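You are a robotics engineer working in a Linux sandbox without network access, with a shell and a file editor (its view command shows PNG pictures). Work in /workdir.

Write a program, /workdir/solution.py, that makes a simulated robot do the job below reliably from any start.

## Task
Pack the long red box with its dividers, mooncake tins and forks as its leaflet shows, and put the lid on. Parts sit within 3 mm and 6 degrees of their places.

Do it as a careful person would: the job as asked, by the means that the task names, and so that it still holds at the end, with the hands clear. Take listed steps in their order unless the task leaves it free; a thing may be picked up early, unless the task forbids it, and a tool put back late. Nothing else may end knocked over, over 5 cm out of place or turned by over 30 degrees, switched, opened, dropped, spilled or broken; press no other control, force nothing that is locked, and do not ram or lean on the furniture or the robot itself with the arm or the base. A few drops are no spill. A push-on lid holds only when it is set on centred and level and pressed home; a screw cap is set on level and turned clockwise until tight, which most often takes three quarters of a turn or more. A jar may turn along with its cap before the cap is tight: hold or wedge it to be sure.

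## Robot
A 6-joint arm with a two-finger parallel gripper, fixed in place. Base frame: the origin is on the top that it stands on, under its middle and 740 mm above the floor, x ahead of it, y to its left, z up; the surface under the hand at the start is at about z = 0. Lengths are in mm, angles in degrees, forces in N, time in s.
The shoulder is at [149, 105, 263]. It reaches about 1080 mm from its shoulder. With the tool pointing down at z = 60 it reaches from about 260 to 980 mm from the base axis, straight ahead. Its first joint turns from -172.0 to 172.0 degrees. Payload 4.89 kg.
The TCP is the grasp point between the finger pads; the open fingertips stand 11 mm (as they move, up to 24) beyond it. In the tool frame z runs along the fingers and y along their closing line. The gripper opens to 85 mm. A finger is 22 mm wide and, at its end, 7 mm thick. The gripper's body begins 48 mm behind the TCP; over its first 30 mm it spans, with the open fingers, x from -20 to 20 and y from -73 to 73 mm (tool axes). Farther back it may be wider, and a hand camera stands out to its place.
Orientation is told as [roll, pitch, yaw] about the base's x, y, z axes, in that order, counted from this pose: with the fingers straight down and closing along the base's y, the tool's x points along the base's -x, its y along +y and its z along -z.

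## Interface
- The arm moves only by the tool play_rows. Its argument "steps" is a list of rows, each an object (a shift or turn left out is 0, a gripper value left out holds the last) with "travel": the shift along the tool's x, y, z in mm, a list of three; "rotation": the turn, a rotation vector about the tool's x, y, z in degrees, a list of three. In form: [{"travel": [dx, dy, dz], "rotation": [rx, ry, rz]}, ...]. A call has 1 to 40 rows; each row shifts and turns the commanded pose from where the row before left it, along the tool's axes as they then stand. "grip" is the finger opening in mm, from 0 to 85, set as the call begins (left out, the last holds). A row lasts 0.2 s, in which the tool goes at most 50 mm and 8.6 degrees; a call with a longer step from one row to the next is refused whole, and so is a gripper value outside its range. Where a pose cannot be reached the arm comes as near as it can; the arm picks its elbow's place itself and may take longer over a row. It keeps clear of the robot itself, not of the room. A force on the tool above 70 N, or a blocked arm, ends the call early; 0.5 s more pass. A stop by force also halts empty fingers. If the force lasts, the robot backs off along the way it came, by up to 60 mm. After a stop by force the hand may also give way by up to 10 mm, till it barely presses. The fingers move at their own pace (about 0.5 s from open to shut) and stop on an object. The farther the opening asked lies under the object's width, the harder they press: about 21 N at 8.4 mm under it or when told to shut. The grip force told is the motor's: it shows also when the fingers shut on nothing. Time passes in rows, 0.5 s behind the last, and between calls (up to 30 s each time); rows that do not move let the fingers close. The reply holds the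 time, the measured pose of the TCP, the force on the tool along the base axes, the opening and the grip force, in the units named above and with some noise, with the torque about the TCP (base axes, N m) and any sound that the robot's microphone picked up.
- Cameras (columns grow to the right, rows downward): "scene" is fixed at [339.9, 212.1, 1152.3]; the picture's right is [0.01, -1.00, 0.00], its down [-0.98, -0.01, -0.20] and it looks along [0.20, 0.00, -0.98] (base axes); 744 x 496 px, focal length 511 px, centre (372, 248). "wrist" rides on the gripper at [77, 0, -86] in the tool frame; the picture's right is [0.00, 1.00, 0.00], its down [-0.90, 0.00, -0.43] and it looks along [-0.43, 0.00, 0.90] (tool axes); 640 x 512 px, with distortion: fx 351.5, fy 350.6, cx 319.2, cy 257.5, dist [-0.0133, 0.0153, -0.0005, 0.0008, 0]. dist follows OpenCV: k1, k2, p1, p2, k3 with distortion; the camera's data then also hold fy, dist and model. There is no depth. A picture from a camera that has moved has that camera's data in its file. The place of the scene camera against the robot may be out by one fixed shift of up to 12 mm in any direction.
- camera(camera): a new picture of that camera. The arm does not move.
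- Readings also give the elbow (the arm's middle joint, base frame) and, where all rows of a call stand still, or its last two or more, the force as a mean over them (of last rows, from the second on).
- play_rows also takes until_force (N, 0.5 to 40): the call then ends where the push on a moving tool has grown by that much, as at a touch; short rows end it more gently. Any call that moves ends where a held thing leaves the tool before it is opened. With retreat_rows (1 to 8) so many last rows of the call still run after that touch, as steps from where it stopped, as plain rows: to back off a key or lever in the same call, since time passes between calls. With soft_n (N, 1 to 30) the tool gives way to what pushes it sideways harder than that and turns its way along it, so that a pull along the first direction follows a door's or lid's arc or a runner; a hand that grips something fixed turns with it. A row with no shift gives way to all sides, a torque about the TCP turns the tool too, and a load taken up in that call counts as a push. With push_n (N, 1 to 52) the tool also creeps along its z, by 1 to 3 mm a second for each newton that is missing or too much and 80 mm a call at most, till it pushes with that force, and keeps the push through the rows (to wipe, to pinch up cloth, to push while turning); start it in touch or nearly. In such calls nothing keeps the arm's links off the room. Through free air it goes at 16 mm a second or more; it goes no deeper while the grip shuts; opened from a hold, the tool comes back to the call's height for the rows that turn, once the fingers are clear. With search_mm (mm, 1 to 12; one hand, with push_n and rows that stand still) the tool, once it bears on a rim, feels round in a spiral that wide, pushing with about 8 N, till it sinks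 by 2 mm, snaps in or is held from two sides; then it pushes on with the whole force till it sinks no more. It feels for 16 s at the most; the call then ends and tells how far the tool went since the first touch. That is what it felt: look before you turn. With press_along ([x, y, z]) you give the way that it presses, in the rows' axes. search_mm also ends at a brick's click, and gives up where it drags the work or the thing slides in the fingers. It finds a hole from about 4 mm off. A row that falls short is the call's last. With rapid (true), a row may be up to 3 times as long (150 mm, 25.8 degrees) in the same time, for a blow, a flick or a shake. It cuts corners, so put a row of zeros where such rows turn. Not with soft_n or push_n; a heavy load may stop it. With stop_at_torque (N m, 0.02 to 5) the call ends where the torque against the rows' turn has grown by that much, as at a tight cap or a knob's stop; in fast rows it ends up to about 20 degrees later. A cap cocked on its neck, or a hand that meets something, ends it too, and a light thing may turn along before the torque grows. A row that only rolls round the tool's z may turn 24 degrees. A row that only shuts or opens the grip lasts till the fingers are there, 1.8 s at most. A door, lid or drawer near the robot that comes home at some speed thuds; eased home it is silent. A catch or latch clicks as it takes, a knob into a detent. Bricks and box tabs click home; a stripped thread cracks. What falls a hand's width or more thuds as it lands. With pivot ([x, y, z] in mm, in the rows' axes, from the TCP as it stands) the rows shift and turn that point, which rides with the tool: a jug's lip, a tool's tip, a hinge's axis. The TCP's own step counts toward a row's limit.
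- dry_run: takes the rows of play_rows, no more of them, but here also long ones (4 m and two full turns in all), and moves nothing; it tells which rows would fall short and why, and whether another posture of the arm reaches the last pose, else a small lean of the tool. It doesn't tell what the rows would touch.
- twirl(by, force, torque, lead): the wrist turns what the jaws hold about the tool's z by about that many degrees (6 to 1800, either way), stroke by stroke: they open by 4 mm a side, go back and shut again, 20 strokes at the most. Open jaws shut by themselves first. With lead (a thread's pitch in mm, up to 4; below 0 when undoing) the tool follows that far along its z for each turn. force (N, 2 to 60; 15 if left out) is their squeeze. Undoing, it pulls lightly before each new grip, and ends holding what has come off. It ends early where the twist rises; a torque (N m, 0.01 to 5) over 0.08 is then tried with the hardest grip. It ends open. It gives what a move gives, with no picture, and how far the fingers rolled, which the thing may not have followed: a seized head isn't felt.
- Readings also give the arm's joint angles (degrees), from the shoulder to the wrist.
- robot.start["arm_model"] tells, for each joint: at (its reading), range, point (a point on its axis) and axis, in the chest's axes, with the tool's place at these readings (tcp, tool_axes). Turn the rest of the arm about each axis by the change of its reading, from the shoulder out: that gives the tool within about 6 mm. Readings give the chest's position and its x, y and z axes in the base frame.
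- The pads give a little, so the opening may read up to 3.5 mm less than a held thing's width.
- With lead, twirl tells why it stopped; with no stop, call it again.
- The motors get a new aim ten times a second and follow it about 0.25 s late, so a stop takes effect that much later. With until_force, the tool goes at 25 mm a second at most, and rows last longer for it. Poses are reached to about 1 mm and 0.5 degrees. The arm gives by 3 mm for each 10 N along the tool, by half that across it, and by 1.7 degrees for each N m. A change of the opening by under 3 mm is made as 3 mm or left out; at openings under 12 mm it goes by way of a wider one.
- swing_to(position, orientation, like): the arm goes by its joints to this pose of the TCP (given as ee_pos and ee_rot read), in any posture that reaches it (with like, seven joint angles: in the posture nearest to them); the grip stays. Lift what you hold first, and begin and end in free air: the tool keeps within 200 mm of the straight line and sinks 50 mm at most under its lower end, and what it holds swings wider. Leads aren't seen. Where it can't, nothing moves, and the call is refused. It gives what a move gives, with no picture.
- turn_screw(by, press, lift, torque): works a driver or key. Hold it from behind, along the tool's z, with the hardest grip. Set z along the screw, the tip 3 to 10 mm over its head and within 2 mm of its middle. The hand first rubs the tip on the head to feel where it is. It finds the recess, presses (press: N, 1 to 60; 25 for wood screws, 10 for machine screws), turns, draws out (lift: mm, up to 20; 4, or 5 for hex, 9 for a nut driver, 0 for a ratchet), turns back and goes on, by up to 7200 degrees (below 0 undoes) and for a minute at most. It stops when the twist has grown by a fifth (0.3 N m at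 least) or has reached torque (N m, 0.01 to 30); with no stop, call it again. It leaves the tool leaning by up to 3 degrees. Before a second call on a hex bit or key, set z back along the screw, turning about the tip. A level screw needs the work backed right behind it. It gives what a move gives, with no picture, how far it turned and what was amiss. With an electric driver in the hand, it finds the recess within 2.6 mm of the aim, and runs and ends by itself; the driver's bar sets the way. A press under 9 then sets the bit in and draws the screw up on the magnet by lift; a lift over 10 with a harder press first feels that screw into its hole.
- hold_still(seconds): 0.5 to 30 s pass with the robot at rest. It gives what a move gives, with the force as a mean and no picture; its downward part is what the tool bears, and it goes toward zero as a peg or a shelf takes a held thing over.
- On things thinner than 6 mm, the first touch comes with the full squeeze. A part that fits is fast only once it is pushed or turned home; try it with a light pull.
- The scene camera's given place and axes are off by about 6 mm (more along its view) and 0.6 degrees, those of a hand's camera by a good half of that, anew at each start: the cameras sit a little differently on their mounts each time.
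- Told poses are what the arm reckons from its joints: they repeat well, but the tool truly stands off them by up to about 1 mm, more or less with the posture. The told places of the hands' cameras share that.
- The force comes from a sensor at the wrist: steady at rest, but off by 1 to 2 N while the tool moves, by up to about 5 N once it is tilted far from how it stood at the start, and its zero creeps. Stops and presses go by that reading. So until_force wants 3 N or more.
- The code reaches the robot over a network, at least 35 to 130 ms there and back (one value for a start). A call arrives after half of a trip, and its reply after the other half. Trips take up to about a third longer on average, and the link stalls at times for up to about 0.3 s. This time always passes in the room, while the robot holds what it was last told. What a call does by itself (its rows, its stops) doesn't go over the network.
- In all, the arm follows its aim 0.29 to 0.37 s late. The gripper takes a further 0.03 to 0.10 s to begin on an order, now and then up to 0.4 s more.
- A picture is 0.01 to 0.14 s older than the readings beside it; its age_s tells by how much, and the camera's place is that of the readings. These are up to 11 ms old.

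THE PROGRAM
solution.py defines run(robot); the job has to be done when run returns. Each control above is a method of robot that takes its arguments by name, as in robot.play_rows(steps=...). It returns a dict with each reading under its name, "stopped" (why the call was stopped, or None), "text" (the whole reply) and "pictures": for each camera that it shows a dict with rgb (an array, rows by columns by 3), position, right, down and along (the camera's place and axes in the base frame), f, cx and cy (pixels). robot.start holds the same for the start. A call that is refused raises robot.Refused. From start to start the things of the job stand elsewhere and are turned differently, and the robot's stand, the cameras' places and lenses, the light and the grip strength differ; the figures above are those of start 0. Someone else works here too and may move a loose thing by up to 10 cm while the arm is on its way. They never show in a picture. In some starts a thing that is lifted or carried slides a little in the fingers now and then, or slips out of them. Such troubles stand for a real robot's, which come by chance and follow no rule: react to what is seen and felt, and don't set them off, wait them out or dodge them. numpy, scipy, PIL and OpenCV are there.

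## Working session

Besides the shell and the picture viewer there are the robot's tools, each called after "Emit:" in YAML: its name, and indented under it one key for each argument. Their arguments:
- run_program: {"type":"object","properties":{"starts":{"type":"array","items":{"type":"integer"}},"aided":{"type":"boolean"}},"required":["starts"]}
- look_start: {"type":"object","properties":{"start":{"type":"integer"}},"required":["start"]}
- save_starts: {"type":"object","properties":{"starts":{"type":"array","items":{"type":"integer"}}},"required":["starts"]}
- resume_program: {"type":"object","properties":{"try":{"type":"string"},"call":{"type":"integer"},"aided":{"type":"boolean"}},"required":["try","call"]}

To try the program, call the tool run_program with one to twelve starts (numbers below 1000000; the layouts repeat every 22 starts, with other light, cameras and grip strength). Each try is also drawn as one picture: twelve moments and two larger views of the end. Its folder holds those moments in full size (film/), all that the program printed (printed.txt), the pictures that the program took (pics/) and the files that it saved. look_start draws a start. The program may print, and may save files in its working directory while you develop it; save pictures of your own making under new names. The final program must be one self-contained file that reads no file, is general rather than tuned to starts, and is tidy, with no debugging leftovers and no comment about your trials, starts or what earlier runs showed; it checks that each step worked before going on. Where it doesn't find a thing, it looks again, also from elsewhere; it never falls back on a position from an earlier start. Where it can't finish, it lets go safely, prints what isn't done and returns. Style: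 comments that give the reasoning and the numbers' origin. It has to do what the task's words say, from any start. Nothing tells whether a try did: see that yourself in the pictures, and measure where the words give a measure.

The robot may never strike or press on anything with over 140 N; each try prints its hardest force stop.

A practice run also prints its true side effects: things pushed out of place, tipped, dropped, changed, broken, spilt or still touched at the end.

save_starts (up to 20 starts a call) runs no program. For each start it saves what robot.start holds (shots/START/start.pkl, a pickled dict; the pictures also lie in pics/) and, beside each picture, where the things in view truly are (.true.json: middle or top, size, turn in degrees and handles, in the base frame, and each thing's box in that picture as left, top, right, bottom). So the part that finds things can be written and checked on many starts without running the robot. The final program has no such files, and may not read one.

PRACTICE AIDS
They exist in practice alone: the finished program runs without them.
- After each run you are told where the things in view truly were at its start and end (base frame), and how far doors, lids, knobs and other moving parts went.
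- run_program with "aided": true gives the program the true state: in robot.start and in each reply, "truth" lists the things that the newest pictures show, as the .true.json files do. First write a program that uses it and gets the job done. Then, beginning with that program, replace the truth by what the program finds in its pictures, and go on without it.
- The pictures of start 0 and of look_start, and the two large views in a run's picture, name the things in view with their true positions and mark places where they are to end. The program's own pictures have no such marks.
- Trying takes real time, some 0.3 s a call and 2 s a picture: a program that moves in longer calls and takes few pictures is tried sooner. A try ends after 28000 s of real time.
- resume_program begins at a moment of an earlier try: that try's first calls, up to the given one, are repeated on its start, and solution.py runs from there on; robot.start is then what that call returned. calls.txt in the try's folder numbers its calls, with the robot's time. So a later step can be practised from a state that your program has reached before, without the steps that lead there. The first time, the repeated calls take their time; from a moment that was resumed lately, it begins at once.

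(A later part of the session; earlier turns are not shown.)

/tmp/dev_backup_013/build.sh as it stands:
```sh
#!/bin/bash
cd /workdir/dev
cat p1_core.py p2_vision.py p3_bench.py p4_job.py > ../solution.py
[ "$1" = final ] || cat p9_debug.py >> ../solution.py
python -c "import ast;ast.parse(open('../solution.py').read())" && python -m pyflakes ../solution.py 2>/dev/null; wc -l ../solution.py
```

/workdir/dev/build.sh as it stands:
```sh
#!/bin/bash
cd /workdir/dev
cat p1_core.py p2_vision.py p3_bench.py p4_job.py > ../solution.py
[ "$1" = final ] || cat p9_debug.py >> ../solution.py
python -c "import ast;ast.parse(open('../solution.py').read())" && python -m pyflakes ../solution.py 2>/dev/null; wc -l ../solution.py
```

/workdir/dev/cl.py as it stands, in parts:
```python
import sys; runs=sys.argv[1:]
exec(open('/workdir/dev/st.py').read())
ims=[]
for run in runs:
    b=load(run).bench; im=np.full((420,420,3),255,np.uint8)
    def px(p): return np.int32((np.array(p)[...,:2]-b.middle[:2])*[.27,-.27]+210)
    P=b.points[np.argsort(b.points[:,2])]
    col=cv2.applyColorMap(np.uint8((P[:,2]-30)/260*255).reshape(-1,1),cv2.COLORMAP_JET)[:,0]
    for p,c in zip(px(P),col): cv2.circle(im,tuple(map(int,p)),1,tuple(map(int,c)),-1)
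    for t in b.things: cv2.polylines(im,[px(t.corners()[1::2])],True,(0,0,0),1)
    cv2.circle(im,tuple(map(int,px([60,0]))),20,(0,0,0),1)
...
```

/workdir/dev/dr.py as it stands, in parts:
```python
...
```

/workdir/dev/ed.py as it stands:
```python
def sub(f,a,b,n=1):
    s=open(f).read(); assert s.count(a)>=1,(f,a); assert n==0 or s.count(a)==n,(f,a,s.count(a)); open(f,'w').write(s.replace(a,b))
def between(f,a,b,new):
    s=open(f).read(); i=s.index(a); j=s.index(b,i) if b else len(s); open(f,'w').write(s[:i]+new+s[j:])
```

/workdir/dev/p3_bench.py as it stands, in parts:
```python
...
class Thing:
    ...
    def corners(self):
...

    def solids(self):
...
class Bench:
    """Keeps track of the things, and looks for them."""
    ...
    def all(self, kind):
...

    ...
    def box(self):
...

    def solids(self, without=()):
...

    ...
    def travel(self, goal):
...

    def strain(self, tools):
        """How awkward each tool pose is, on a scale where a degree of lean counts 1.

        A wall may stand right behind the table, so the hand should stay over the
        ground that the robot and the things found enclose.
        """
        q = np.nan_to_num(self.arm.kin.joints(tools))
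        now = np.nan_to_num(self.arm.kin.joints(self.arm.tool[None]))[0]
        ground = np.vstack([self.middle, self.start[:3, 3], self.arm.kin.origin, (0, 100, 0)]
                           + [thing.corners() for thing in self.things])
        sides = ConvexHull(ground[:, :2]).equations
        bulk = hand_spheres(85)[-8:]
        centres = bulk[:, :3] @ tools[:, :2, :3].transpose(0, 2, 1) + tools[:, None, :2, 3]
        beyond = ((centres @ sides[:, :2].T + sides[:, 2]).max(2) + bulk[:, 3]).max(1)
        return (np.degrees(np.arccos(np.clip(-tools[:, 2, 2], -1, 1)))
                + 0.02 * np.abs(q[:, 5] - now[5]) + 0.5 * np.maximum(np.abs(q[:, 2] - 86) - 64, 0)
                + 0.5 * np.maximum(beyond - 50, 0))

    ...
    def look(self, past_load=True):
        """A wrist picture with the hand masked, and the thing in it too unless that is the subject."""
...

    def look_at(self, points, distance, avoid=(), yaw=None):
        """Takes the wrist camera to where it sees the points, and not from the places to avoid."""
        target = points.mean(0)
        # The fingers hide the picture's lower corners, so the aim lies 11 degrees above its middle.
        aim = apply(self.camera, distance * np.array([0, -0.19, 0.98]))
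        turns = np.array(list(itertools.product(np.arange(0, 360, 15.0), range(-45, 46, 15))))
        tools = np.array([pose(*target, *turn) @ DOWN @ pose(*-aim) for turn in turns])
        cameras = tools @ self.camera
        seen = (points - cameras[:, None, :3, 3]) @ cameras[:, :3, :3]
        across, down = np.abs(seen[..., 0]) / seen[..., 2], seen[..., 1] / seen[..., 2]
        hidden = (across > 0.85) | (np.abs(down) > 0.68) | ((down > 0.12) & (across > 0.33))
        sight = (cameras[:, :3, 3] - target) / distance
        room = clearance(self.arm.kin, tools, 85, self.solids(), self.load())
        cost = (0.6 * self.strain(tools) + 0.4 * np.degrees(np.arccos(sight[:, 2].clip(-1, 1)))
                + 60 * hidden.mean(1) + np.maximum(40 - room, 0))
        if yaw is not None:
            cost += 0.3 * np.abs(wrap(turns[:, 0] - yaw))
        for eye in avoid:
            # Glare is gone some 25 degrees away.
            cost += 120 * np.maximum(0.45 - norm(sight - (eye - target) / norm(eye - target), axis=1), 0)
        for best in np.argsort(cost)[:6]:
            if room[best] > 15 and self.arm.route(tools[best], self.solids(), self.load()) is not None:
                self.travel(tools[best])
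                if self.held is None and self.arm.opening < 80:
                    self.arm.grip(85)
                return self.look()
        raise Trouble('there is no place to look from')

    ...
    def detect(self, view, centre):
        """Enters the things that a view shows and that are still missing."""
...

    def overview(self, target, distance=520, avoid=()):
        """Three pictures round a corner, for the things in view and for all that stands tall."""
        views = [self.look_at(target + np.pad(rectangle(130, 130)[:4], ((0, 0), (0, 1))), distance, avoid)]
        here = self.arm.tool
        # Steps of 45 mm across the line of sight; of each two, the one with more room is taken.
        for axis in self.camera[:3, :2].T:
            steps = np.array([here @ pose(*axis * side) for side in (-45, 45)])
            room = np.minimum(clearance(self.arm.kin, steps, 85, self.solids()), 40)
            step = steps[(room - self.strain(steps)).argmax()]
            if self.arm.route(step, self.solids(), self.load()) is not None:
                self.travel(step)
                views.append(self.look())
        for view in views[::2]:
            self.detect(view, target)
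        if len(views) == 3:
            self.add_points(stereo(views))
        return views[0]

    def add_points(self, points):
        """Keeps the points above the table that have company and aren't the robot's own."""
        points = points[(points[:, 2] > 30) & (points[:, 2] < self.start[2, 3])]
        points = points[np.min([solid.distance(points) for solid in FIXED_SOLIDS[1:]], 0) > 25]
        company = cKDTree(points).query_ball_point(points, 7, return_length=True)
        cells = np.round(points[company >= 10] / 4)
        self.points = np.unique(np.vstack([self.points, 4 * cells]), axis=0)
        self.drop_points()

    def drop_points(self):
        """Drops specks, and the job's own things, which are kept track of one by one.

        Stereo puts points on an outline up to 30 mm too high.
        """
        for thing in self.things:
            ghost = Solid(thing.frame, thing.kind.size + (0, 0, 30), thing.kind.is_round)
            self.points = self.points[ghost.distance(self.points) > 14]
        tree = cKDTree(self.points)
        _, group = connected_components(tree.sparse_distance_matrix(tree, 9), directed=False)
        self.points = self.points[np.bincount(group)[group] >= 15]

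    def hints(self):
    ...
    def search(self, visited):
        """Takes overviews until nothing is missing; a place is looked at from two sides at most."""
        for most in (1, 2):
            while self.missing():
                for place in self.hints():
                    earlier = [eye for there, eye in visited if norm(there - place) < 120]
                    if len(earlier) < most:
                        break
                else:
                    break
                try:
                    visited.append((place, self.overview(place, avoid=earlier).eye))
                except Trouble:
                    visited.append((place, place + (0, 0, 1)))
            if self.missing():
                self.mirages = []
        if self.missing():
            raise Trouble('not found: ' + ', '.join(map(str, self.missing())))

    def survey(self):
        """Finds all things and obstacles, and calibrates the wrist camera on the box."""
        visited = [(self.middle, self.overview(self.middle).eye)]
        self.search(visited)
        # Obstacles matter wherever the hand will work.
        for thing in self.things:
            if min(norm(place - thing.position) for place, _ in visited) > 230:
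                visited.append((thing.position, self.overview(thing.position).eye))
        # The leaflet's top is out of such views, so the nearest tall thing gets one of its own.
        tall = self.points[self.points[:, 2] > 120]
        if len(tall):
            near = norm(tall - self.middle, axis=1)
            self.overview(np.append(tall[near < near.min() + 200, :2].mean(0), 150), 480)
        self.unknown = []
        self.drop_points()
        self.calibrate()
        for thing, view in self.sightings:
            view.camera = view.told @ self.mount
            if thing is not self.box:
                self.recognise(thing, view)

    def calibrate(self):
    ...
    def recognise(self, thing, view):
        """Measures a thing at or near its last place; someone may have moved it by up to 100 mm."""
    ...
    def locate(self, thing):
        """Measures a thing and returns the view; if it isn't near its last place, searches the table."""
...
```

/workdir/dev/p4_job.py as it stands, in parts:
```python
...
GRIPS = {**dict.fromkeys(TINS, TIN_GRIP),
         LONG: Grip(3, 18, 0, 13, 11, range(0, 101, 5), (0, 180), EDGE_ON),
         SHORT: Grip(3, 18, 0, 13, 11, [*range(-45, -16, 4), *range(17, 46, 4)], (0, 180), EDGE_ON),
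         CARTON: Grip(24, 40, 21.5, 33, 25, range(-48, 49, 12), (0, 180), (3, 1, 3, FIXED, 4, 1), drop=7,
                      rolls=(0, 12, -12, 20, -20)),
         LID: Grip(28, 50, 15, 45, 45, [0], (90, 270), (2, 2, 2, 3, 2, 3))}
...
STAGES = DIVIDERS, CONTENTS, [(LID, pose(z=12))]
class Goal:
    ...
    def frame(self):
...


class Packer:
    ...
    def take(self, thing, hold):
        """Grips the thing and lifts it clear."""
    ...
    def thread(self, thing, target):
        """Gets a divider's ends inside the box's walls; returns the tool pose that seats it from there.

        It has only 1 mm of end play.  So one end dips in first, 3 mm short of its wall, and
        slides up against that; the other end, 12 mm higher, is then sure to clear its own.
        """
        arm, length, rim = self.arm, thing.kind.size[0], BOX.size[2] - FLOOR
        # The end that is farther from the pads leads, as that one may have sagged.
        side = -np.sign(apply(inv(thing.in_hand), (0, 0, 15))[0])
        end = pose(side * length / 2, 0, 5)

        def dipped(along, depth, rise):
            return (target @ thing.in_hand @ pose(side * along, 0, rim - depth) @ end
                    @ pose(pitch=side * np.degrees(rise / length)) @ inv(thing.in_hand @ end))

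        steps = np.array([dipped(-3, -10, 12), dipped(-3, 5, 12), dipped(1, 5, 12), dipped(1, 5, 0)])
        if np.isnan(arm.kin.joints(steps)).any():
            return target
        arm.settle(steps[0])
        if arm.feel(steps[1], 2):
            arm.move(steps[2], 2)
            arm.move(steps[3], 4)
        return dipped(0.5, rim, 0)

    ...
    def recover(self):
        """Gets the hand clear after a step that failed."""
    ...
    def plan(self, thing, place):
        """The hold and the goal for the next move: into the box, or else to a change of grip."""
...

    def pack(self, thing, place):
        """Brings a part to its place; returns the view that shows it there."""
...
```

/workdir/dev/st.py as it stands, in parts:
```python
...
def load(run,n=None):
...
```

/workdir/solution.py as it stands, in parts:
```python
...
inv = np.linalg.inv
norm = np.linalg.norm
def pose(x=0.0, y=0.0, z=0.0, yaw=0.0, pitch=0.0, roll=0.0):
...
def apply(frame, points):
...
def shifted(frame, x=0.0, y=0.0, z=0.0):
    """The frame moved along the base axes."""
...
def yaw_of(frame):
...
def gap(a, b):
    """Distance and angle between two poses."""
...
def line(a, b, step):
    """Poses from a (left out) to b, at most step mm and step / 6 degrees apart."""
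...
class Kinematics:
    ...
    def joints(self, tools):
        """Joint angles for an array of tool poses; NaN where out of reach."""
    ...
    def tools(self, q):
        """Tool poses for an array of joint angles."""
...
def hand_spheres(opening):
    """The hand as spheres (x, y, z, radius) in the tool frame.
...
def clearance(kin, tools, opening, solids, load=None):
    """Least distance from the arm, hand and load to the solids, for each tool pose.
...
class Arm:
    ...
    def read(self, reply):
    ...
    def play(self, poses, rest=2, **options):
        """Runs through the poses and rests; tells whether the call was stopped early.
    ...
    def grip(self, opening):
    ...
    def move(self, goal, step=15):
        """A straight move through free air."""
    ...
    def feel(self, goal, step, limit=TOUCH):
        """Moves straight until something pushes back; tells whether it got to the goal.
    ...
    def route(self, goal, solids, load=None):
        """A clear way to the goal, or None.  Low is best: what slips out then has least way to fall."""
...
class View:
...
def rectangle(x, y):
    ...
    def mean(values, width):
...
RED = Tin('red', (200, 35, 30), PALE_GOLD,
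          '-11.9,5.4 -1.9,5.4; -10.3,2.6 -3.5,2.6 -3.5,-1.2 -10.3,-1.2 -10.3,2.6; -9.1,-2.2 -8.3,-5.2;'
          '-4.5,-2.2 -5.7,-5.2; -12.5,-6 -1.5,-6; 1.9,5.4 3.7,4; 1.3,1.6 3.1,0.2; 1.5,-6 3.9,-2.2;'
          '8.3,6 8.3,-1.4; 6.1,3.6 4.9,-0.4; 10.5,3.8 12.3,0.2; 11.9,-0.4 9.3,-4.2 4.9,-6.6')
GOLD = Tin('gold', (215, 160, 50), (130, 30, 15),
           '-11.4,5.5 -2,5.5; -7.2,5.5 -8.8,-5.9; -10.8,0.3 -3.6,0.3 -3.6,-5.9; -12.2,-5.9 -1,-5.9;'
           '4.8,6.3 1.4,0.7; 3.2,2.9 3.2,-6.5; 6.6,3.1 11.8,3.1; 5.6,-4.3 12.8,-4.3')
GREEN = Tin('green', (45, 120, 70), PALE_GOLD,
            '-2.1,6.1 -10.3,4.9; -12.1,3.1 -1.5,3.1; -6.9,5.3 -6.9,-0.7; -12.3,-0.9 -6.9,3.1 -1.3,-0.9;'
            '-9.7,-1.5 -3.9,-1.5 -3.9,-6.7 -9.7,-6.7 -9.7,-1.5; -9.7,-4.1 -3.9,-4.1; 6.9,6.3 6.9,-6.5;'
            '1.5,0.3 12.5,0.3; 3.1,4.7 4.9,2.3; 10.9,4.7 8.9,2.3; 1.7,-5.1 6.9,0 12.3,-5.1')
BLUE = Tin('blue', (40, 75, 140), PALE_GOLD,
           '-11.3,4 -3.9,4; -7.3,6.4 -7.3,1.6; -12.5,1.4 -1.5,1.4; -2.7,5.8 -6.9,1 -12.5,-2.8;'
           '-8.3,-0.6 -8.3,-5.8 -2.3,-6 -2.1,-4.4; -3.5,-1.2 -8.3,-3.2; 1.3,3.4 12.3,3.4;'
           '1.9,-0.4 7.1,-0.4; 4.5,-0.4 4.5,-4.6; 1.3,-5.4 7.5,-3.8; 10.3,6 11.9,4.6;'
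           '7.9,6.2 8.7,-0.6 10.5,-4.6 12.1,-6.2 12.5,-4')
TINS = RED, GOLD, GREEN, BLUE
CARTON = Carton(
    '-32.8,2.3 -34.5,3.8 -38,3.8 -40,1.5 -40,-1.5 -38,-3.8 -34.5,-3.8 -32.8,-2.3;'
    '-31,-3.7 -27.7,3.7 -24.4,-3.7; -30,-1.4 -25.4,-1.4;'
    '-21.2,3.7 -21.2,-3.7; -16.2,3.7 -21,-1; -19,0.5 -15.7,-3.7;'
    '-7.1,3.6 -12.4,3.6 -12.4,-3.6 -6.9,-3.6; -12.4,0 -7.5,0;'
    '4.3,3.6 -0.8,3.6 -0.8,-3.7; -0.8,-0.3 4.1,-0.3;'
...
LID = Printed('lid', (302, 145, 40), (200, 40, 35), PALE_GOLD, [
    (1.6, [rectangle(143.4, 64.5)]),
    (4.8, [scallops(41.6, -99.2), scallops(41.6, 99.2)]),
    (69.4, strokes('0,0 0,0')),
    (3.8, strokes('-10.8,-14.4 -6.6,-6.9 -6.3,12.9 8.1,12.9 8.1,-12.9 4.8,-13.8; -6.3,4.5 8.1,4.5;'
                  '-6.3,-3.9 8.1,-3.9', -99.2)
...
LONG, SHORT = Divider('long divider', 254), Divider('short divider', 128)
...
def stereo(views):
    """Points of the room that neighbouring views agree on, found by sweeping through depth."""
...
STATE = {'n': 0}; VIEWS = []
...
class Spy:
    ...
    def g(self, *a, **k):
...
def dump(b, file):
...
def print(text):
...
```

```bash
cd /workdir/dev; cp -r /workdir/dev /workdir/dev_bak_ctx5; cat > /tmp/e.py <<'E'
from ed import *
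sub('p4_job.py',"            arm.move(steps[3], 4)\n","            arm.feel(steps[3], 2)\n")
between('p3_bench.py','    def overview(self','    def add_points','''    def triple(self, target, distance, avoid):
        """Three views round a corner, as stereo needs them; fewer where there is no room."""
        views = [self.look_at(target + np.pad(rectangle(130, 130)[:4], ((0, 0), (0, 1))), distance, avoid)]
        here = self.arm.tool
        # Steps of 45 mm across the line of sight; of each two, the one with more room is taken.
        for axis in self.camera[:3, :2].T:
            steps = np.array([here @ pose(*axis * side) for side in (-45, 45)])
            room = np.minimum(clearance(self.arm.kin, steps, 85, self.solids()), 40)
            step = steps[(room - self.strain(steps)).argmax()]
            if self.arm.route(step, self.solids(), self.load()) is not None:
                self.travel(step)
                views.append(self.look())
        return views

    def overview(self, target, distance=520, avoid=()):
        """Looks for the missing things and for all that stands tall; returns where it looked from."""
        views = self.triple(target, distance, avoid)
        for view in views[::2]:
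            self.detect(view, target)
        if len(views) == 3:
            self.add_points(stereo(views))
        return views[0].eye

''')
sub('p3_bench.py','self.overview(place, avoid=earlier).eye','self.overview(place, avoid=earlier)')
sub('p3_bench.py','self.overview(self.middle).eye','self.overview(self.middle)')
sub('p3_bench.py','self.overview(thing.position).eye','self.overview(thing.position)')
sub('p3_bench.py','''        tree = cKDTree(self.points)
        _, group = connected_components(tree.sparse_distance_matrix(tree, 9), directed=False)
        self.points = self.points[np.bincount(group)[group] >= 15]
''','''        self.points = np.vstack([self.points[:0]] + [group for group in self.groups() if len(group) >= 15])

    def groups(self):
        """The points, split where they lie over 9 mm apart."""
        tree = cKDTree(self.points)
        count, number = connected_components(tree.sparse_distance_matrix(tree, 9), directed=False)
        return [self.points[number == k] for k in range(count)]

    def verify_points(self, avoid):
        """Stereo now and then mismatches a pattern, so a lone speck over the work has to show twice."""
        kept, again = [self.points[:0]], []
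        for group in self.groups():
            middle = group.mean(0)
            # Beside the work, only what is high can be in the hand's way.
            if len(group) < 200 and self.beyond(middle) < (150 if middle[2] > 120 else 0):
                if not any(norm(place - middle) < 150 for place, _ in again):
                    with contextlib.suppress(Trouble):
                        views = self.triple(middle, 400, avoid)
                        again += [(middle, cKDTree(stereo(views)))] if len(views) == 3 else []
                shown = [np.mean(tree.query(group)[0] < 12) for place, tree in again if norm(place - middle) < 150]
                if shown and max(shown) < 0.3:
                    continue
            kept.append(group)
        self.points = np.vstack(kept)
''')
sub('p3_bench.py','''            if thing is not self.box:
                self.recognise(thing, view)
''','''            if thing is not self.box:
                self.recognise(thing, view)
''')
sub('p3_bench.py','''        self.drop_points()
        self.calibrate()
''','''        self.drop_points()
        self.verify_points([eye for _, eye in visited])
        self.calibrate()
''')
between('p3_bench.py','    def strain(self','        return (np.degrees(np.arccos(np.clip(-tools','''    def beyond(self, points):
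        """How far points lie outside the ground that the robot and the things found enclose."""
        ground = np.vstack([self.middle, self.start[:3, 3], self.arm.kin.origin, (0, 100, 0)]
                           + [thing.corners() for thing in self.things])
        sides = ConvexHull(ground[:, :2]).equations
        return (points[..., :2] @ sides[:, :2].T + sides[:, 2]).max(-1)

    def strain(self, tools):
        """How awkward each tool pose is, on a scale where a degree of lean counts 1.

        A wall may stand right behind the table, so the hand should stay over the work.
        """
        q = np.nan_to_num(self.arm.kin.joints(tools))
        now = np.nan_to_num(self.arm.kin.joints(self.arm.tool[None]))[0]
        bulk = hand_spheres(85)[-8:]
        centres = bulk[:, :3] @ tools[:, :2, :3].transpose(0, 2, 1) + tools[:, None, :2, 3]
        beyond = (self.beyond(centres) + bulk[:, 3]).max(1)
''')
sub('p3_bench.py','''avoid=(), yaw=None):
        """Takes the wrist camera to where it sees the points, and not from the places to avoid."""''','''avoid=(), yaw=None, side=None):
        """Takes the wrist camera to where it sees the points, and not from the places to avoid.

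        yaw is a turn of the hand to keep near, and side a direction to look from.
        """''')
sub('p3_bench.py','''        for eye in avoid:
''','''        if side is not None:
            cost += 2 * np.degrees(np.arccos((sight @ side).clip(-1, 1)))
        for eye in avoid:
''')
E
python /tmp/e.py
cat > p8_drop.py <<'E'


# ======== development only: drops things on purpose and photographs them ========
import pickle
DROPS = []
def collect(robot):
    P = Packer(robot); b, arm = P.bench, P.arm
    b.survey()
    rng = np.random.default_rng(int(abs(b.middle[0]) * 1000) % 100000)
    mode = 'div' if rng.random() < .5 else 'tin'
    print('mode ' + mode)
    for stage in STAGES:
        for kind, place in stage:
            thing = min((t for t in b.all(kind) if t not in P.done), key=lambda t: norm(t.position - b.box.position))
            P.done.append(thing)
            isdiv = isinstance(kind, Divider)
            if mode == 'div' and kind in TINS: continue
            drop = (mode == 'div' and rng.random() < (.5 if kind is LONG else 1)) if isdiv else rng.random() < .6 if kind in TINS else True
            try:
                if not drop:
                    P.pack(thing, place); continue
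                b.locate(thing); hold, goal = P.plan(thing, place); P.take(thing, hold)
                tool = shifted(goal.frame() @ inv(thing.in_hand), z=85 if kind is LID else 62)
                way = arm.route(tool, b.solids(), b.load())
                far = np.array([gap(p, tool)[0] for p in way])
                want = rng.uniform(10, 130) if kind in TINS else rng.uniform(0.05, .9) * far.max()
                k = max(int(np.argmax(far < want + 45)), 1)
                arm.play(way[:k], rest=0)
                rest = [p for p in line(arm.tool, way[min(k + 1, len(way) - 1)], 45)]
                if norm(rest[-1][:3, 3] - tool[:3, 3]) < want: arm.play(line(arm.tool, way[k], 45)[:1], rest=0)
                arm.play([shifted(arm.tool, *rng.uniform(-20, 20, 2))], rest=0)
                at = (arm.tool @ thing.in_hand)
                arm.play(rest, rest=2, grip=float(GRIPS[kind].loose + 8))
                b.held = None; thing.frame = pose(*at[:2, 3], 30, yaw_of(at))
                arm.move(shifted(arm.tool, z=50)); arm.grip(85)
                name = [n for n in ('long gold', 'short gold', 'fork', 'red moon', 'gold moon', 'green moon', 'blue moon', 'lid')][[LONG, SHORT, CARTON, RED, GOLD, GREEN, BLUE, LID].index(kind)]
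                b.look_at(apply(pose(*at[:2, 3], 20), LID.corners() * .6), 380)
                def mine():
                    c = [t for t in VIEWS[-1]['truth'] if name in t['name'] and not any(norm(apply(o.frame, kind.size * [0, 0, .5]) - t['centre']) < 8 for o in b.all(kind) if o is not thing)]
                    return min(c, key=lambda t: norm(np.array(t['centre'][:2]) - at[:2, 3])) if c else None
                t = mine(); first = STATE['pic']
                if t is None: print(f'{kind} gone'); b.things.remove(thing); continue
                c = np.array(t['centre']); thing.frame = pose(*(c - kind.size * [0, 0, .5]), yaw_of(at))
                for turn in range(0, 360, 90):
                    b.look_at(apply(pose(*c), RED.corners() * [1.5, 1.5, 0]), 230 + .4 * kind.size[0], side=pose(yaw=turn + 20, pitch=40)[:3, 2])
                DROPS.append(dict(kind=kind.name, index=b.things.index(thing), at=at, pics=list(range(first, STATE['pic'] + 1)), truth=t))
                print(f"{kind} p{first} {at[:3, 3].round()} -> {t['centre']} tilt {t['tilt']} z {t['foot_top_z']}")
                pickle.dump(DROPS, open('drops.pkl', 'wb'))
            except Trouble as e:
                print(f'{kind}: {e}')
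                if b.held: arm.grip(70); b.held = None
                P.recover()
def run(robot):
    try: collect(Spy(robot))
    finally: pickle.dump(VIEWS, open('views.pkl', 'wb'))
E
./build.sh; cat p8_drop.py >> ../solution.py
```

```text
1871 ../solution.pyTraceback (most recent call last):
  File "/tmp/e.py", line 1, in <module>
    from ed import *
ModuleNotFoundError: No module named 'ed'
```

Emit:
run_program:
  starts: [35,37,1,2,3,6,8,12]
  aided: true

```text
start 35: the program crashed; ended at 181 s after 87 calls; force stops 0; side effects: none; picture: runs/023_start35/film.png
truly, at the start (base frame, mm): long red box middle [476.0, -220.0, 17.0], turned -175.0 degrees; long gold divider middle [250.0, -327.0, 18.0], turned -84.0 degrees; short gold divider middle [207.0, -256.0, 18.0], turned -84.0 degrees; short gold divider middle [223.0, -406.0, 18.0], turned -84.0 degrees; short gold divider middle [188.0, -409.0, 18.0], turned -84.0 degrees; fork carton middle [167.0, -261.0, 28.0], turned -174.0 degrees; red mooncake tin middle [596.0, -79.0, 21.0], turned 71.0 degrees; red mooncake tin middle [680.0, -227.0, 21.0], turned -12.0 degrees; gold mooncake tin middle [826.0, -340.0, 21.0], turned 64.0 degrees; gold mooncake tin middle [1014.0, -374.0, 21.0], turned -55.0 degrees; green mooncake tin middle [679.0, -495.0, 21.0], turned -16.0 degrees; green mooncake tin middle [838.0, -244.0, 21.0], turned -82.0 degrees; blue mooncake tin middle [713.0, -396.0, 21.0], turned -76.0 degrees; blue mooncake tin middle [966.0, -477.0, 21.0], turned 116.0 degrees; long red lid middle [478.0, -451.0, 32.0], turned 179.0 degrees; gift set leaflet middle [438.0, -646.0, 133.0], turned 180.0 degrees
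truly, at the end (base frame, mm): long red box middle [476.0, -220.0, 17.0], turned -175.0 degrees; long gold divider middle [352.0, -320.0, 38.0], turned -44.0 degrees; short gold divider middle [207.0, -256.0, 18.0], turned -84.0 degrees; short gold divider middle [223.0, -406.0, 18.0], turned -84.0 degrees; short gold divider middle [188.0, -409.0, 18.0], turned -84.0 degrees; fork carton middle [167.0, -261.0, 28.0], turned -174.0 degrees; red mooncake tin middle [596.0, -79.0, 21.0], turned 71.0 degrees; red mooncake tin middle [680.0, -227.0, 21.0], turned -12.0 degrees; gold mooncake tin middle [826.0, -340.0, 21.0], turned 64.0 degrees; gold mooncake tin middle [1014.0, -374.0, 21.0], turned -55.0 degrees; green mooncake tin middle [679.0, -495.0, 21.0], turned -16.0 degrees; green mooncake tin middle [838.0, -244.0, 21.0], turned -82.0 degrees; blue mooncake tin middle [713.0, -396.0, 21.0], turned -76.0 degrees; blue mooncake tin middle [966.0, -477.0, 21.0], turned 116.0 degrees; long red lid middle [478.0, -451.0, 32.0], turned 179.0 degrees; divider holder middle [208.0, -332.0, 7.0], turned -174.0 degrees
mode div
Traceback (most recent call last):
  File "solution.py", line 1925, in run
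    try: collect(Spy(robot))
         ~~~~~~~^^^^^^^^^^^^
  File "solution.py", line 1916, in collect
    b.look_at(apply(pose(*c), RED.corners() * [1.5, 1.5, 0]), 230 + .4 * kind.size[0], side=pose(yaw=turn + 20, pitch=40)[:3, 2])
    ~~~~~~~~~^^^^^^^^^^^^^^^^^^^^^^^^^^^^^^^^^^^^^^^^^^^^^^^^^^^^^^^^^^^^^^^^^^^^^^^^^^^^^^^^^^^^^^^^^^^^^^^^^^^^^^^^^^^^^^^^^^^^
TypeError: Bench.look_at() got an unexpected keyword argument 'side'

start 37: the program crashed; ended at 224 s after 106 calls; force stops 0; side effects: none; picture: runs/023_start37/film.png
truly, at the start (base frame, mm): long red box middle [478.0, -229.0, 17.0], turned -3.0 degrees; long gold divider middle [240.0, -328.0, 18.0], turned -98.0 degrees; short gold divider middle [216.0, -249.0, 18.0], turned -98.0 degrees; short gold divider middle [194.0, -397.0, 18.0], turned -98.0 degrees; short gold divider middle [160.0, -392.0, 18.0], turned -98.0 degrees; fork carton middle [176.0, -243.0, 28.0], turned 172.0 degrees; red mooncake tin middle [967.0, -408.0, 21.0], turned -56.0 degrees; red mooncake tin middle [632.0, -74.0, 21.0], turned -112.0 degrees; gold mooncake tin middle [725.0, -162.0, 21.0], turned 146.0 degrees; gold mooncake tin middle [1010.0, -311.0, 21.0], turned 145.0 degrees; green mooncake tin middle [679.0, -434.0, 21.0], turned 89.0 degrees; green mooncake tin middle [852.0, -171.0, 21.0], turned 8.0 degrees; blue mooncake tin middle [856.0, -250.0, 21.0], turned -85.0 degrees; blue mooncake tin middle [779.0, -564.0, 21.0], turned 132.0 degrees; long red lid middle [473.0, -411.0, 32.0], turned -177.0 degrees
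truly, at the end (base frame, mm): long red box middle [479.0, -229.0, 17.0], turned -3.0 degrees; long gold divider middle [463.0, -229.0, 19.0], turned -3.0 degrees; short gold divider middle [303.0, -242.0, 13.0], turned -96.0 degrees; short gold divider middle [194.0, -397.0, 18.0], turned -98.0 degrees; short gold divider middle [160.0, -392.0, 18.0], turned -98.0 degrees; fork carton middle [176.0, -243.0, 28.0], turned 172.0 degrees; red mooncake tin middle [967.0, -408.0, 21.0], turned -56.0 degrees; red mooncake tin middle [632.0, -74.0, 21.0], turned -112.0 degrees; gold mooncake tin middle [725.0, -162.0, 21.0], turned 146.0 degrees; gold mooncake tin middle [1010.0, -311.0, 21.0], turned 145.0 degrees; green mooncake tin middle [679.0, -434.0, 21.0], turned 89.0 degrees; green mooncake tin middle [852.0, -171.0, 21.0], turned 8.0 degrees; blue mooncake tin middle [856.0, -250.0, 21.0], turned -85.0 degrees; blue mooncake tin middle [779.0, -564.0, 21.0], turned 132.0 degrees; long red lid middle [473.0, -411.0, 32.0], turned -177.0 degrees; divider holder middle [198.0, -322.0, 7.0], turned 172.0 degrees
mode div
Traceback (most recent call last):
  File "solution.py", line 1925, in run
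    try: collect(Spy(robot))
         ~~~~~~~^^^^^^^^^^^^
  File "solution.py", line 1916, in collect
    b.look_at(apply(pose(*c), RED.corners() * [1.5, 1.5, 0]), 230 + .4 * kind.size[0], side=pose(yaw=turn + 20, pitch=40)[:3, 2])
    ~~~~~~~~~^^^^^^^^^^^^^^^^^^^^^^^^^^^^^^^^^^^^^^^^^^^^^^^^^^^^^^^^^^^^^^^^^^^^^^^^^^^^^^^^^^^^^^^^^^^^^^^^^^^^^^^^^^^^^^^^^^^^
TypeError: Bench.look_at() got an unexpected keyword argument 'side'

start 1: the program crashed; ended at 378 s after 201 calls; force stops 0; side effects: none; picture: runs/023_start1/film.png
truly, at the start (base frame, mm): long red box middle [483.0, 330.0, 17.0], turned -45.0 degrees; long gold divider middle [441.0, -54.0, 18.0], turned -43.0 degrees; short gold divider middle [362.0, -28.0, 18.0], turned -43.0 degrees; short gold divider middle [472.0, -131.0, 18.0], turned -43.0 degrees; short gold divider middle [448.0, -156.0, 18.0], turned -43.0 degrees; fork carton middle [403.0, 126.0, 19.0], turned -146.0 degrees; red mooncake tin middle [789.0, 286.0, 21.0], turned 142.0 degrees; red mooncake tin middle [726.0, 358.0, 21.0], turned -27.0 degrees; gold mooncake tin middle [922.0, 472.0, 21.0], turned 49.0 degrees; gold mooncake tin middle [809.0, 189.0, 21.0], turned 115.0 degrees; green mooncake tin middle [977.0, 132.0, 21.0], turned 136.0 degrees; green mooncake tin middle [1035.0, 284.0, 21.0], turned -74.0 degrees; blue mooncake tin middle [635.0, 448.0, 21.0], turned 77.0 degrees; blue mooncake tin middle [787.0, 451.0, 21.0], turned 30.0 degrees; long red lid middle [669.0, 43.0, 32.0], turned -134.0 degrees; gift set leaflet middle [792.0, -135.0, 133.0], turned -132.0 degrees
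truly, at the end (base frame, mm): long red box middle [482.0, 329.0, 17.0], turned -45.0 degrees; long gold divider middle [470.0, 341.0, 19.0], turned -45.0 degrees; short gold divider middle [424.0, 386.0, 19.0], turned 45.0 degrees; short gold divider middle [470.0, 341.0, 19.0], turned 45.0 degrees; short gold divider middle [517.0, 295.0, 19.0], turned 45.0 degrees; fork carton middle [403.0, 126.0, 19.0], turned -146.0 degrees; red mooncake tin middle [789.0, 286.0, 21.0], turned 142.0 degrees; red mooncake tin middle [726.0, 358.0, 21.0], turned -27.0 degrees; gold mooncake tin middle [922.0, 472.0, 21.0], turned 49.0 degrees; gold mooncake tin middle [650.0, 376.0, 21.0], turned -84.0 degrees; green mooncake tin middle [977.0, 132.0, 21.0], turned 136.0 degrees; green mooncake tin middle [1035.0, 284.0, 21.0], turned -74.0 degrees; blue mooncake tin middle [635.0, 448.0, 21.0], turned 77.0 degrees; blue mooncake tin middle [787.0, 451.0, 21.0], turned 30.0 degrees; long red lid middle [669.0, 43.0, 32.0], turned -134.0 degrees
mode tin
Traceback (most recent call last):
  File "solution.py", line 1925, in run
    try: collect(Spy(robot))
         ~~~~~~~^^^^^^^^^^^^
  File "solution.py", line 1916, in collect
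    b.look_at(apply(pose(*c), RED.corners() * [1.5, 1.5, 0]), 230 + .4 * kind.size[0], side=pose(yaw=turn + 20, pitch=40)[:3, 2])
    ~~~~~~~~~^^^^^^^^^^^^^^^^^^^^^^^^^^^^^^^^^^^^^^^^^^^^^^^^^^^^^^^^^^^^^^^^^^^^^^^^^^^^^^^^^^^^^^^^^^^^^^^^^^^^^^^^^^^^^^^^^^^^
TypeError: Bench.look_at() got an unexpected keyword argument 'side'

start 2: the program crashed; ended at 361 s after 190 calls; force stops 0; side effects: none; picture: runs/023_start2/film.png
truly, at the start (base frame, mm): long red box middle [383.0, 166.0, 17.0], turned -60.0 degrees; long gold divider middle [392.0, -138.0, 18.0], turned -52.0 degrees; short gold divider middle [318.0, -101.0, 18.0], turned -52.0 degrees; short gold divider middle [411.0, -218.0, 18.0], turned -52.0 degrees; short gold divider middle [384.0, -240.0, 18.0], turned -52.0 degrees; fork carton middle [287.0, -125.0, 28.0], turned -142.0 degrees; red mooncake tin middle [869.0, 313.0, 21.0], turned 84.0 degrees; red mooncake tin middle [763.0, 511.0, 21.0], turned -8.0 degrees; gold mooncake tin middle [843.0, 143.0, 21.0], turned 160.0 degrees; gold mooncake tin middle [746.0, 268.0, 21.0], turned -92.0 degrees; green mooncake tin middle [1016.0, 245.0, 21.0], turned 161.0 degrees; green mooncake tin middle [579.0, 201.0, 21.0], turned -83.0 degrees; blue mooncake tin middle [956.0, 108.0, 21.0], turned -18.0 degrees; blue mooncake tin middle [736.0, 108.0, 21.0], turned 42.0 degrees; long red lid middle [583.0, -15.0, 32.0], turned -136.0 degrees; gift set leaflet middle [810.0, -141.0, 133.0], turned -136.0 degrees
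truly, at the end (base frame, mm): long red box middle [380.0, 166.0, 17.0], turned -60.0 degrees; long gold divider middle [372.0, 180.0, 19.0], turned 120.0 degrees; short gold divider middle [340.0, 236.0, 19.0], turned 30.0 degrees; short gold divider middle [372.0, 180.0, 19.0], turned 30.0 degrees; short gold divider middle [405.0, 125.0, 19.0], turned 30.0 degrees; red mooncake tin middle [869.0, 313.0, 21.0], turned 84.0 degrees; red mooncake tin middle [763.0, 511.0, 21.0], turned -8.0 degrees; gold mooncake tin middle [843.0, 143.0, 21.0], turned 160.0 degrees; gold mooncake tin middle [480.0, 194.0, 21.0], turned -68.0 degrees; green mooncake tin middle [1016.0, 245.0, 21.0], turned 161.0 degrees; green mooncake tin middle [579.0, 201.0, 21.0], turned -83.0 degrees; blue mooncake tin middle [956.0, 108.0, 21.0], turned -18.0 degrees; blue mooncake tin middle [736.0, 108.0, 21.0], turned 42.0 degrees; long red lid middle [583.0, -15.0, 32.0], turned -136.0 degrees
mode tin
Traceback (most recent call last):
  File "solution.py", line 1925, in run
    try: collect(Spy(robot))
         ~~~~~~~^^^^^^^^^^^^
  File "solution.py", line 1916, in collect
    b.look_at(apply(pose(*c), RED.corners() * [1.5, 1.5, 0]), 230 + .4 * kind.size[0], side=pose(yaw=turn + 20, pitch=40)[:3, 2])
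    ~~~~~~~~~^^^^^^^^^^^^^^^^^^^^^^^^^^^^^^^^^^^^^^^^^^^^^^^^^^^^^^^^^^^^^^^^^^^^^^^^^^^^^^^^^^^^^^^^^^^^^^^^^^^^^^^^^^^^^^^^^^^^
TypeError: Bench.look_at() got an unexpected keyword argument 'side'

start 3: the program crashed; ended at 191 s after 101 calls; force stops 0; side effects: none; picture: runs/023_start3/film.png
truly, at the start (base frame, mm): long red box middle [570.0, 191.0, 17.0], turned -135.0 degrees; long gold divider middle [445.0, -33.0, 18.0], turned -43.0 degrees; short gold divider middle [366.0, -8.0, 18.0], turned -43.0 degrees; short gold divider middle [476.0, -110.0, 18.0], turned -43.0 degrees; short gold divider middle [452.0, -136.0, 18.0], turned -43.0 degrees; fork carton middle [377.0, 182.0, 19.0], turned 135.0 degrees; red mooncake tin middle [552.0, 352.0, 21.0], turned -29.0 degrees; red mooncake tin middle [672.0, 514.0, 21.0], turned 159.0 degrees; gold mooncake tin middle [680.0, 392.0, 21.0], turned -8.0 degrees; gold mooncake tin middle [866.0, 461.0, 21.0], turned -45.0 degrees; green mooncake tin middle [919.0, 563.0, 21.0], turned -102.0 degrees; green mooncake tin middle [899.0, 371.0, 21.0], turned 66.0 degrees; blue mooncake tin middle [791.0, 331.0, 21.0], turned 69.0 degrees; blue mooncake tin middle [1000.0, 307.0, 21.0], turned -56.0 degrees; long red lid middle [689.0, 67.0, 32.0], turned -135.0 degrees; divider holder middle [416.0, -64.0, 7.0], turned -133.0 degrees
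truly, at the end (base frame, mm): long red box middle [571.0, 191.0, 17.0], turned -135.0 degrees; long gold divider middle [582.0, 203.0, 19.0], turned 45.0 degrees; short gold divider middle [382.0, 11.0, 26.0], turned -20.0 degrees; short gold divider middle [476.0, -110.0, 18.0], turned -43.0 degrees; short gold divider middle [452.0, -136.0, 18.0], turned -43.0 degrees; fork carton middle [377.0, 182.0, 19.0], turned 135.0 degrees; red mooncake tin middle [552.0, 352.0, 21.0], turned -29.0 degrees; red mooncake tin middle [672.0, 514.0, 21.0], turned 159.0 degrees; gold mooncake tin middle [680.0, 392.0, 21.0], turned -8.0 degrees; gold mooncake tin middle [866.0, 461.0, 21.0], turned -45.0 degrees; green mooncake tin middle [919.0, 563.0, 21.0], turned -102.0 degrees; green mooncake tin middle [899.0, 371.0, 21.0], turned 66.0 degrees; blue mooncake tin middle [791.0, 331.0, 21.0], turned 69.0 degrees; blue mooncake tin middle [1000.0, 307.0, 21.0], turned -56.0 degrees; long red lid middle [689.0, 67.0, 32.0], turned -135.0 degrees; lantern post middle [283.0, -99.0, 53.0], turned -135.0 degrees
mode div
Traceback (most recent call last):
  File "solution.py", line 1925, in run
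    try: collect(Spy(robot))
         ~~~~~~~^^^^^^^^^^^^
  File "solution.py", line 1916, in collect
    b.look_at(apply(pose(*c), RED.corners() * [1.5, 1.5, 0]), 230 + .4 * kind.size[0], side=pose(yaw=turn + 20, pitch=40)[:3, 2])
    ~~~~~~~~~^^^^^^^^^^^^^^^^^^^^^^^^^^^^^^^^^^^^^^^^^^^^^^^^^^^^^^^^^^^^^^^^^^^^^^^^^^^^^^^^^^^^^^^^^^^^^^^^^^^^^^^^^^^^^^^^^^^^
TypeError: Bench.look_at() got an unexpected keyword argument 'side'

start 6: the program crashed; ended at 588 s after 330 calls; force stops 0; side effects: none; picture: runs/023_start6/film.png
truly, at the start (base frame, mm): long red box middle [392.0, -59.0, 17.0], turned -39.0 degrees; long gold divider middle [542.0, -222.0, 18.0], turned 49.0 degrees; short gold divider middle [520.0, -302.0, 18.0], turned 49.0 degrees; short gold divider middle [618.0, -188.0, 18.0], turned 49.0 degrees; short gold divider middle [644.0, -211.0, 18.0], turned 49.0 degrees; fork carton middle [550.0, -328.0, 28.0], turned -41.0 degrees; red mooncake tin middle [266.0, 396.0, 21.0], turned -173.0 degrees; red mooncake tin middle [427.0, 265.0, 21.0], turned -66.0 degrees; gold mooncake tin middle [284.0, 140.0, 21.0], turned -131.0 degrees; gold mooncake tin middle [472.0, 484.0, 21.0], turned 129.0 degrees; green mooncake tin middle [404.0, 382.0, 21.0], turned 95.0 degrees; green mooncake tin middle [350.0, 223.0, 21.0], turned 66.0 degrees; blue mooncake tin middle [111.0, 439.0, 21.0], turned -20.0 degrees; blue mooncake tin middle [-33.0, 217.0, 21.0], turned -156.0 degrees; long red lid middle [541.0, 79.0, 32.0], turned -45.0 degrees
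truly, at the end (base frame, mm): long red box middle [392.0, -61.0, 17.0], turned -39.0 degrees; long gold divider middle [380.0, -51.0, 19.0], turned -39.0 degrees; short gold divider middle [380.0, -51.0, 19.0], turned 51.0 degrees; short gold divider middle [330.0, -10.0, 19.0], turned -130.0 degrees; short gold divider middle [430.0, -91.0, 19.0], turned 51.0 degrees; fork carton middle [550.0, -328.0, 28.0], turned -41.0 degrees; red mooncake tin middle [299.0, 120.0, 21.0], turned 44.0 degrees; red mooncake tin middle [476.0, -85.0, 27.0], turned -39.0 degrees; gold mooncake tin middle [426.0, -45.0, 27.0], turned -39.0 degrees; gold mooncake tin middle [335.0, -57.0, 27.0], turned -39.0 degrees; green mooncake tin middle [404.0, 382.0, 21.0], turned 95.0 degrees; green mooncake tin middle [350.0, 223.0, 21.0], turned 66.0 degrees; blue mooncake tin middle [111.0, 439.0, 21.0], turned -20.0 degrees; blue mooncake tin middle [-33.0, 217.0, 21.0], turned -156.0 degrees; long red lid middle [541.0, 79.0, 32.0], turned -45.0 degrees
mode tin
Trying again: the fingers did not shut on the gold tin
Traceback (most recent call last):
  File "solution.py", line 1925, in run
    try: collect(Spy(robot))
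         ~~~~~~~^^^^^^^^^^^^
  File "solution.py", line 1916, in collect
    b.look_at(apply(pose(*c), RED.corners() * [1.5, 1.5, 0]), 230 + .4 * kind.size[0], side=pose(yaw=turn + 20, pitch=40)[:3, 2])
    ~~~~~~~~~^^^^^^^^^^^^^^^^^^^^^^^^^^^^^^^^^^^^^^^^^^^^^^^^^^^^^^^^^^^^^^^^^^^^^^^^^^^^^^^^^^^^^^^^^^^^^^^^^^^^^^^^^^^^^^^^^^^^
TypeError: Bench.look_at() got an unexpected keyword argument 'side'

start 8: the program crashed; ended at 415 s after 203 calls; force stops 0; side effects: none; picture: runs/023_start8/film.png
truly, at the start (base frame, mm): long red box middle [504.0, -178.0, 17.0], turned 16.0 degrees; long gold divider middle [261.0, -245.0, 18.0], turned -77.0 degrees; short gold divider middle [210.0, -180.0, 18.0], turned -77.0 degrees; short gold divider middle [244.0, -326.0, 18.0], turned -77.0 degrees; short gold divider middle [210.0, -334.0, 18.0], turned -77.0 degrees; fork carton middle [171.0, -189.0, 28.0], turned -167.0 degrees; red mooncake tin middle [968.0, -141.0, 21.0], turned -28.0 degrees; red mooncake tin middle [691.0, -410.0, 21.0], turned -29.0 degrees; gold mooncake tin middle [768.0, -203.0, 21.0], turned 139.0 degrees; gold mooncake tin middle [858.0, -253.0, 21.0], turned -123.0 degrees; green mooncake tin middle [838.0, -471.0, 21.0], turned -41.0 degrees; green mooncake tin middle [1000.0, -322.0, 21.0], turned -14.0 degrees; blue mooncake tin middle [992.0, -449.0, 21.0], turned -79.0 degrees; blue mooncake tin middle [759.0, -313.0, 21.0], turned -4.0 degrees; long red lid middle [484.0, -440.0, 32.0], turned -180.0 degrees; gift set leaflet middle [432.0, -649.0, 133.0], turned -174.0 degrees
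truly, at the end (base frame, mm): long red box middle [504.0, -176.0, 17.0], turned 16.0 degrees; long gold divider middle [488.0, -181.0, 19.0], turned 16.0 degrees; short gold divider middle [427.0, -199.0, 19.0], turned -73.0 degrees; short gold divider middle [488.0, -181.0, 19.0], turned -73.0 degrees; short gold divider middle [550.0, -162.0, 19.0], turned -95.0 degrees; fork carton middle [171.0, -189.0, 28.0], turned -167.0 degrees; red mooncake tin middle [968.0, -141.0, 21.0], turned -28.0 degrees; red mooncake tin middle [691.0, -410.0, 21.0], turned -29.0 degrees; gold mooncake tin middle [576.0, -186.0, 27.0], turned 66.0 degrees; gold mooncake tin middle [858.0, -253.0, 21.0], turned -123.0 degrees; green mooncake tin middle [838.0, -471.0, 21.0], turned -41.0 degrees; green mooncake tin middle [1000.0, -322.0, 21.0], turned -14.0 degrees; blue mooncake tin middle [992.0, -449.0, 21.0], turned -79.0 degrees; blue mooncake tin middle [759.0, -313.0, 21.0], turned -4.0 degrees; long red lid middle [484.0, -440.0, 32.0], turned -180.0 degrees
mode tin
Traceback (most recent call last):
  File "solution.py", line 1925, in run
    try: collect(Spy(robot))
         ~~~~~~~^^^^^^^^^^^^
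  File "solution.py", line 1916, in collect
    b.look_at(apply(pose(*c), RED.corners() * [1.5, 1.5, 0]), 230 + .4 * kind.size[0], side=pose(yaw=turn + 20, pitch=40)[:3, 2])
    ~~~~~~~~~^^^^^^^^^^^^^^^^^^^^^^^^^^^^^^^^^^^^^^^^^^^^^^^^^^^^^^^^^^^^^^^^^^^^^^^^^^^^^^^^^^^^^^^^^^^^^^^^^^^^^^^^^^^^^^^^^^^^
TypeError: Bench.look_at() got an unexpected keyword argument 'side'

start 12: the program crashed; ended at 403 s after 212 calls; force stops 0; side effects: none; picture: runs/023_start12/film.png
truly, at the start (base frame, mm): long red box middle [413.0, 120.0, 17.0], turned -125.0 degrees; long gold divider middle [319.0, -102.0, 18.0], turned -56.0 degrees; short gold divider middle [248.0, -60.0, 18.0], turned -56.0 degrees; short gold divider middle [333.0, -184.0, 18.0], turned -56.0 degrees; short gold divider middle [304.0, -203.0, 18.0], turned -56.0 degrees; fork carton middle [215.0, -82.0, 28.0], turned -146.0 degrees; red mooncake tin middle [914.0, 217.0, 21.0], turned 103.0 degrees; red mooncake tin middle [744.0, 390.0, 21.0], turned 5.0 degrees; gold mooncake tin middle [661.0, 229.0, 21.0], turned 99.0 degrees; gold mooncake tin middle [1010.0, 100.0, 21.0], turned 36.0 degrees; green mooncake tin middle [603.0, 318.0, 21.0], turned -9.0 degrees; green mooncake tin middle [919.0, 40.0, 21.0], turned 16.0 degrees; blue mooncake tin middle [843.0, 145.0, 21.0], turned 104.0 degrees; blue mooncake tin middle [727.0, 151.0, 21.0], turned 153.0 degrees; long red lid middle [578.0, -41.0, 32.0], turned -132.0 degrees; divider holder middle [284.0, -126.0, 7.0], turned -146.0 degrees
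truly, at the end (base frame, mm): long red box middle [410.0, 122.0, 17.0], turned -124.0 degrees; long gold divider middle [420.0, 136.0, 19.0], turned 56.0 degrees; short gold divider middle [456.0, 189.0, 19.0], turned -35.0 degrees; short gold divider middle [420.0, 135.0, 19.0], turned -34.0 degrees; short gold divider middle [384.0, 83.0, 19.0], turned -34.0 degrees; fork carton middle [215.0, -82.0, 28.0], turned -146.0 degrees; red mooncake tin middle [914.0, 217.0, 21.0], turned 103.0 degrees; red mooncake tin middle [744.0, 390.0, 21.0], turned 5.0 degrees; gold mooncake tin middle [429.0, 91.0, 27.0], turned -124.0 degrees; gold mooncake tin middle [593.0, 124.0, 21.0], turned -91.0 degrees; green mooncake tin middle [603.0, 318.0, 21.0], turned -9.0 degrees; green mooncake tin middle [919.0, 40.0, 21.0], turned 16.0 degrees; blue mooncake tin middle [843.0, 145.0, 21.0], turned 104.0 degrees; blue mooncake tin middle [727.0, 151.0, 21.0], turned 153.0 degrees; long red lid middle [578.0, -41.0, 32.0], turned -132.0 degrees
mode tin
Traceback (most recent call last):
  File "solution.py", line 1925, in run
    try: collect(Spy(robot))
         ~~~~~~~^^^^^^^^^^^^
  File "solution.py", line 1916, in collect
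    b.look_at(apply(pose(*c), RED.corners() * [1.5, 1.5, 0]), 230 + .4 * kind.size[0], side=pose(yaw=turn + 20, pitch=40)[:3, 2])
    ~~~~~~~~~^^^^^^^^^^^^^^^^^^^^^^^^^^^^^^^^^^^^^^^^^^^^^^^^^^^^^^^^^^^^^^^^^^^^^^^^^^^^^^^^^^^^^^^^^^^^^^^^^^^^^^^^^^^^^^^^^^^^
TypeError: Bench.look_at() got an unexpected keyword argument 'side'
```

```bash
cd /workdir/dev; PYTHONPATH=. python /tmp/e.py && ./build.sh && cat p8_drop.py >> ../solution.py && python -m pyflakes ../solution.py; cat > /tmp/a.py <<'E'
exec(open('/workdir/dev/st.py').read())
for run in ('022_start37','022_start35','022_start33','022_start22','022_start38','022_start40'):
    b=load(run).bench
    print(run,[(g.mean(0).round().tolist(),len(g)) for g in b.groups() if len(g)<200 and b.beyond(g.mean(0))<(150 if g.mean(0)[2]>120 else 0)])
b.look_at(apply(pose(400,400,20),RED.corners()),250,side=pose(yaw=20,pitch=40)[:3,2]); print(b.arm.tool@b.camera)
E
python /tmp/a.py; printf '#!/bin/bash\ncd /workdir/dev; PYTHONPATH=. python /tmp/e.py && ./build.sh $1\n' > e.sh; chmod +x e.sh
```

```text
1906 ../solution.py
022_start37 [([83.0, -272.0, 72.0], 140), ([105.0, -353.0, 33.0], 108), ([697.0, -574.0, 45.0], 88), ([782.0, -310.0, 249.0], 16)]
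022_start35 [([388.0, -288.0, 124.0], 16)]
022_start33 [([38.0, -282.0, 157.0], 15), ([422.0, -339.0, 43.0], 45), ([571.0, -335.0, 45.0], 17)]
022_start22 [([26.0, -200.0, 150.0], 23)]
022_start38 []
022_start40 []
[[  0.  -1.  -1. 519.]
 [ -1.  -0.  -0. 432.]
 [  0.   1.  -1. 258.]
 [  0.   0.   0.   1.]]
python3.13: No module named pyflakes
```

```bash
cd /workdir/dev; sed -i 's/len(group) < 200 and/len(group) < 60 and/' p3_bench.py; ./build.sh && cat p8_drop.py >> ../solution.py; grep -c "side=None" ../solution.py
```

```text
1906 ../solution.py
1
```

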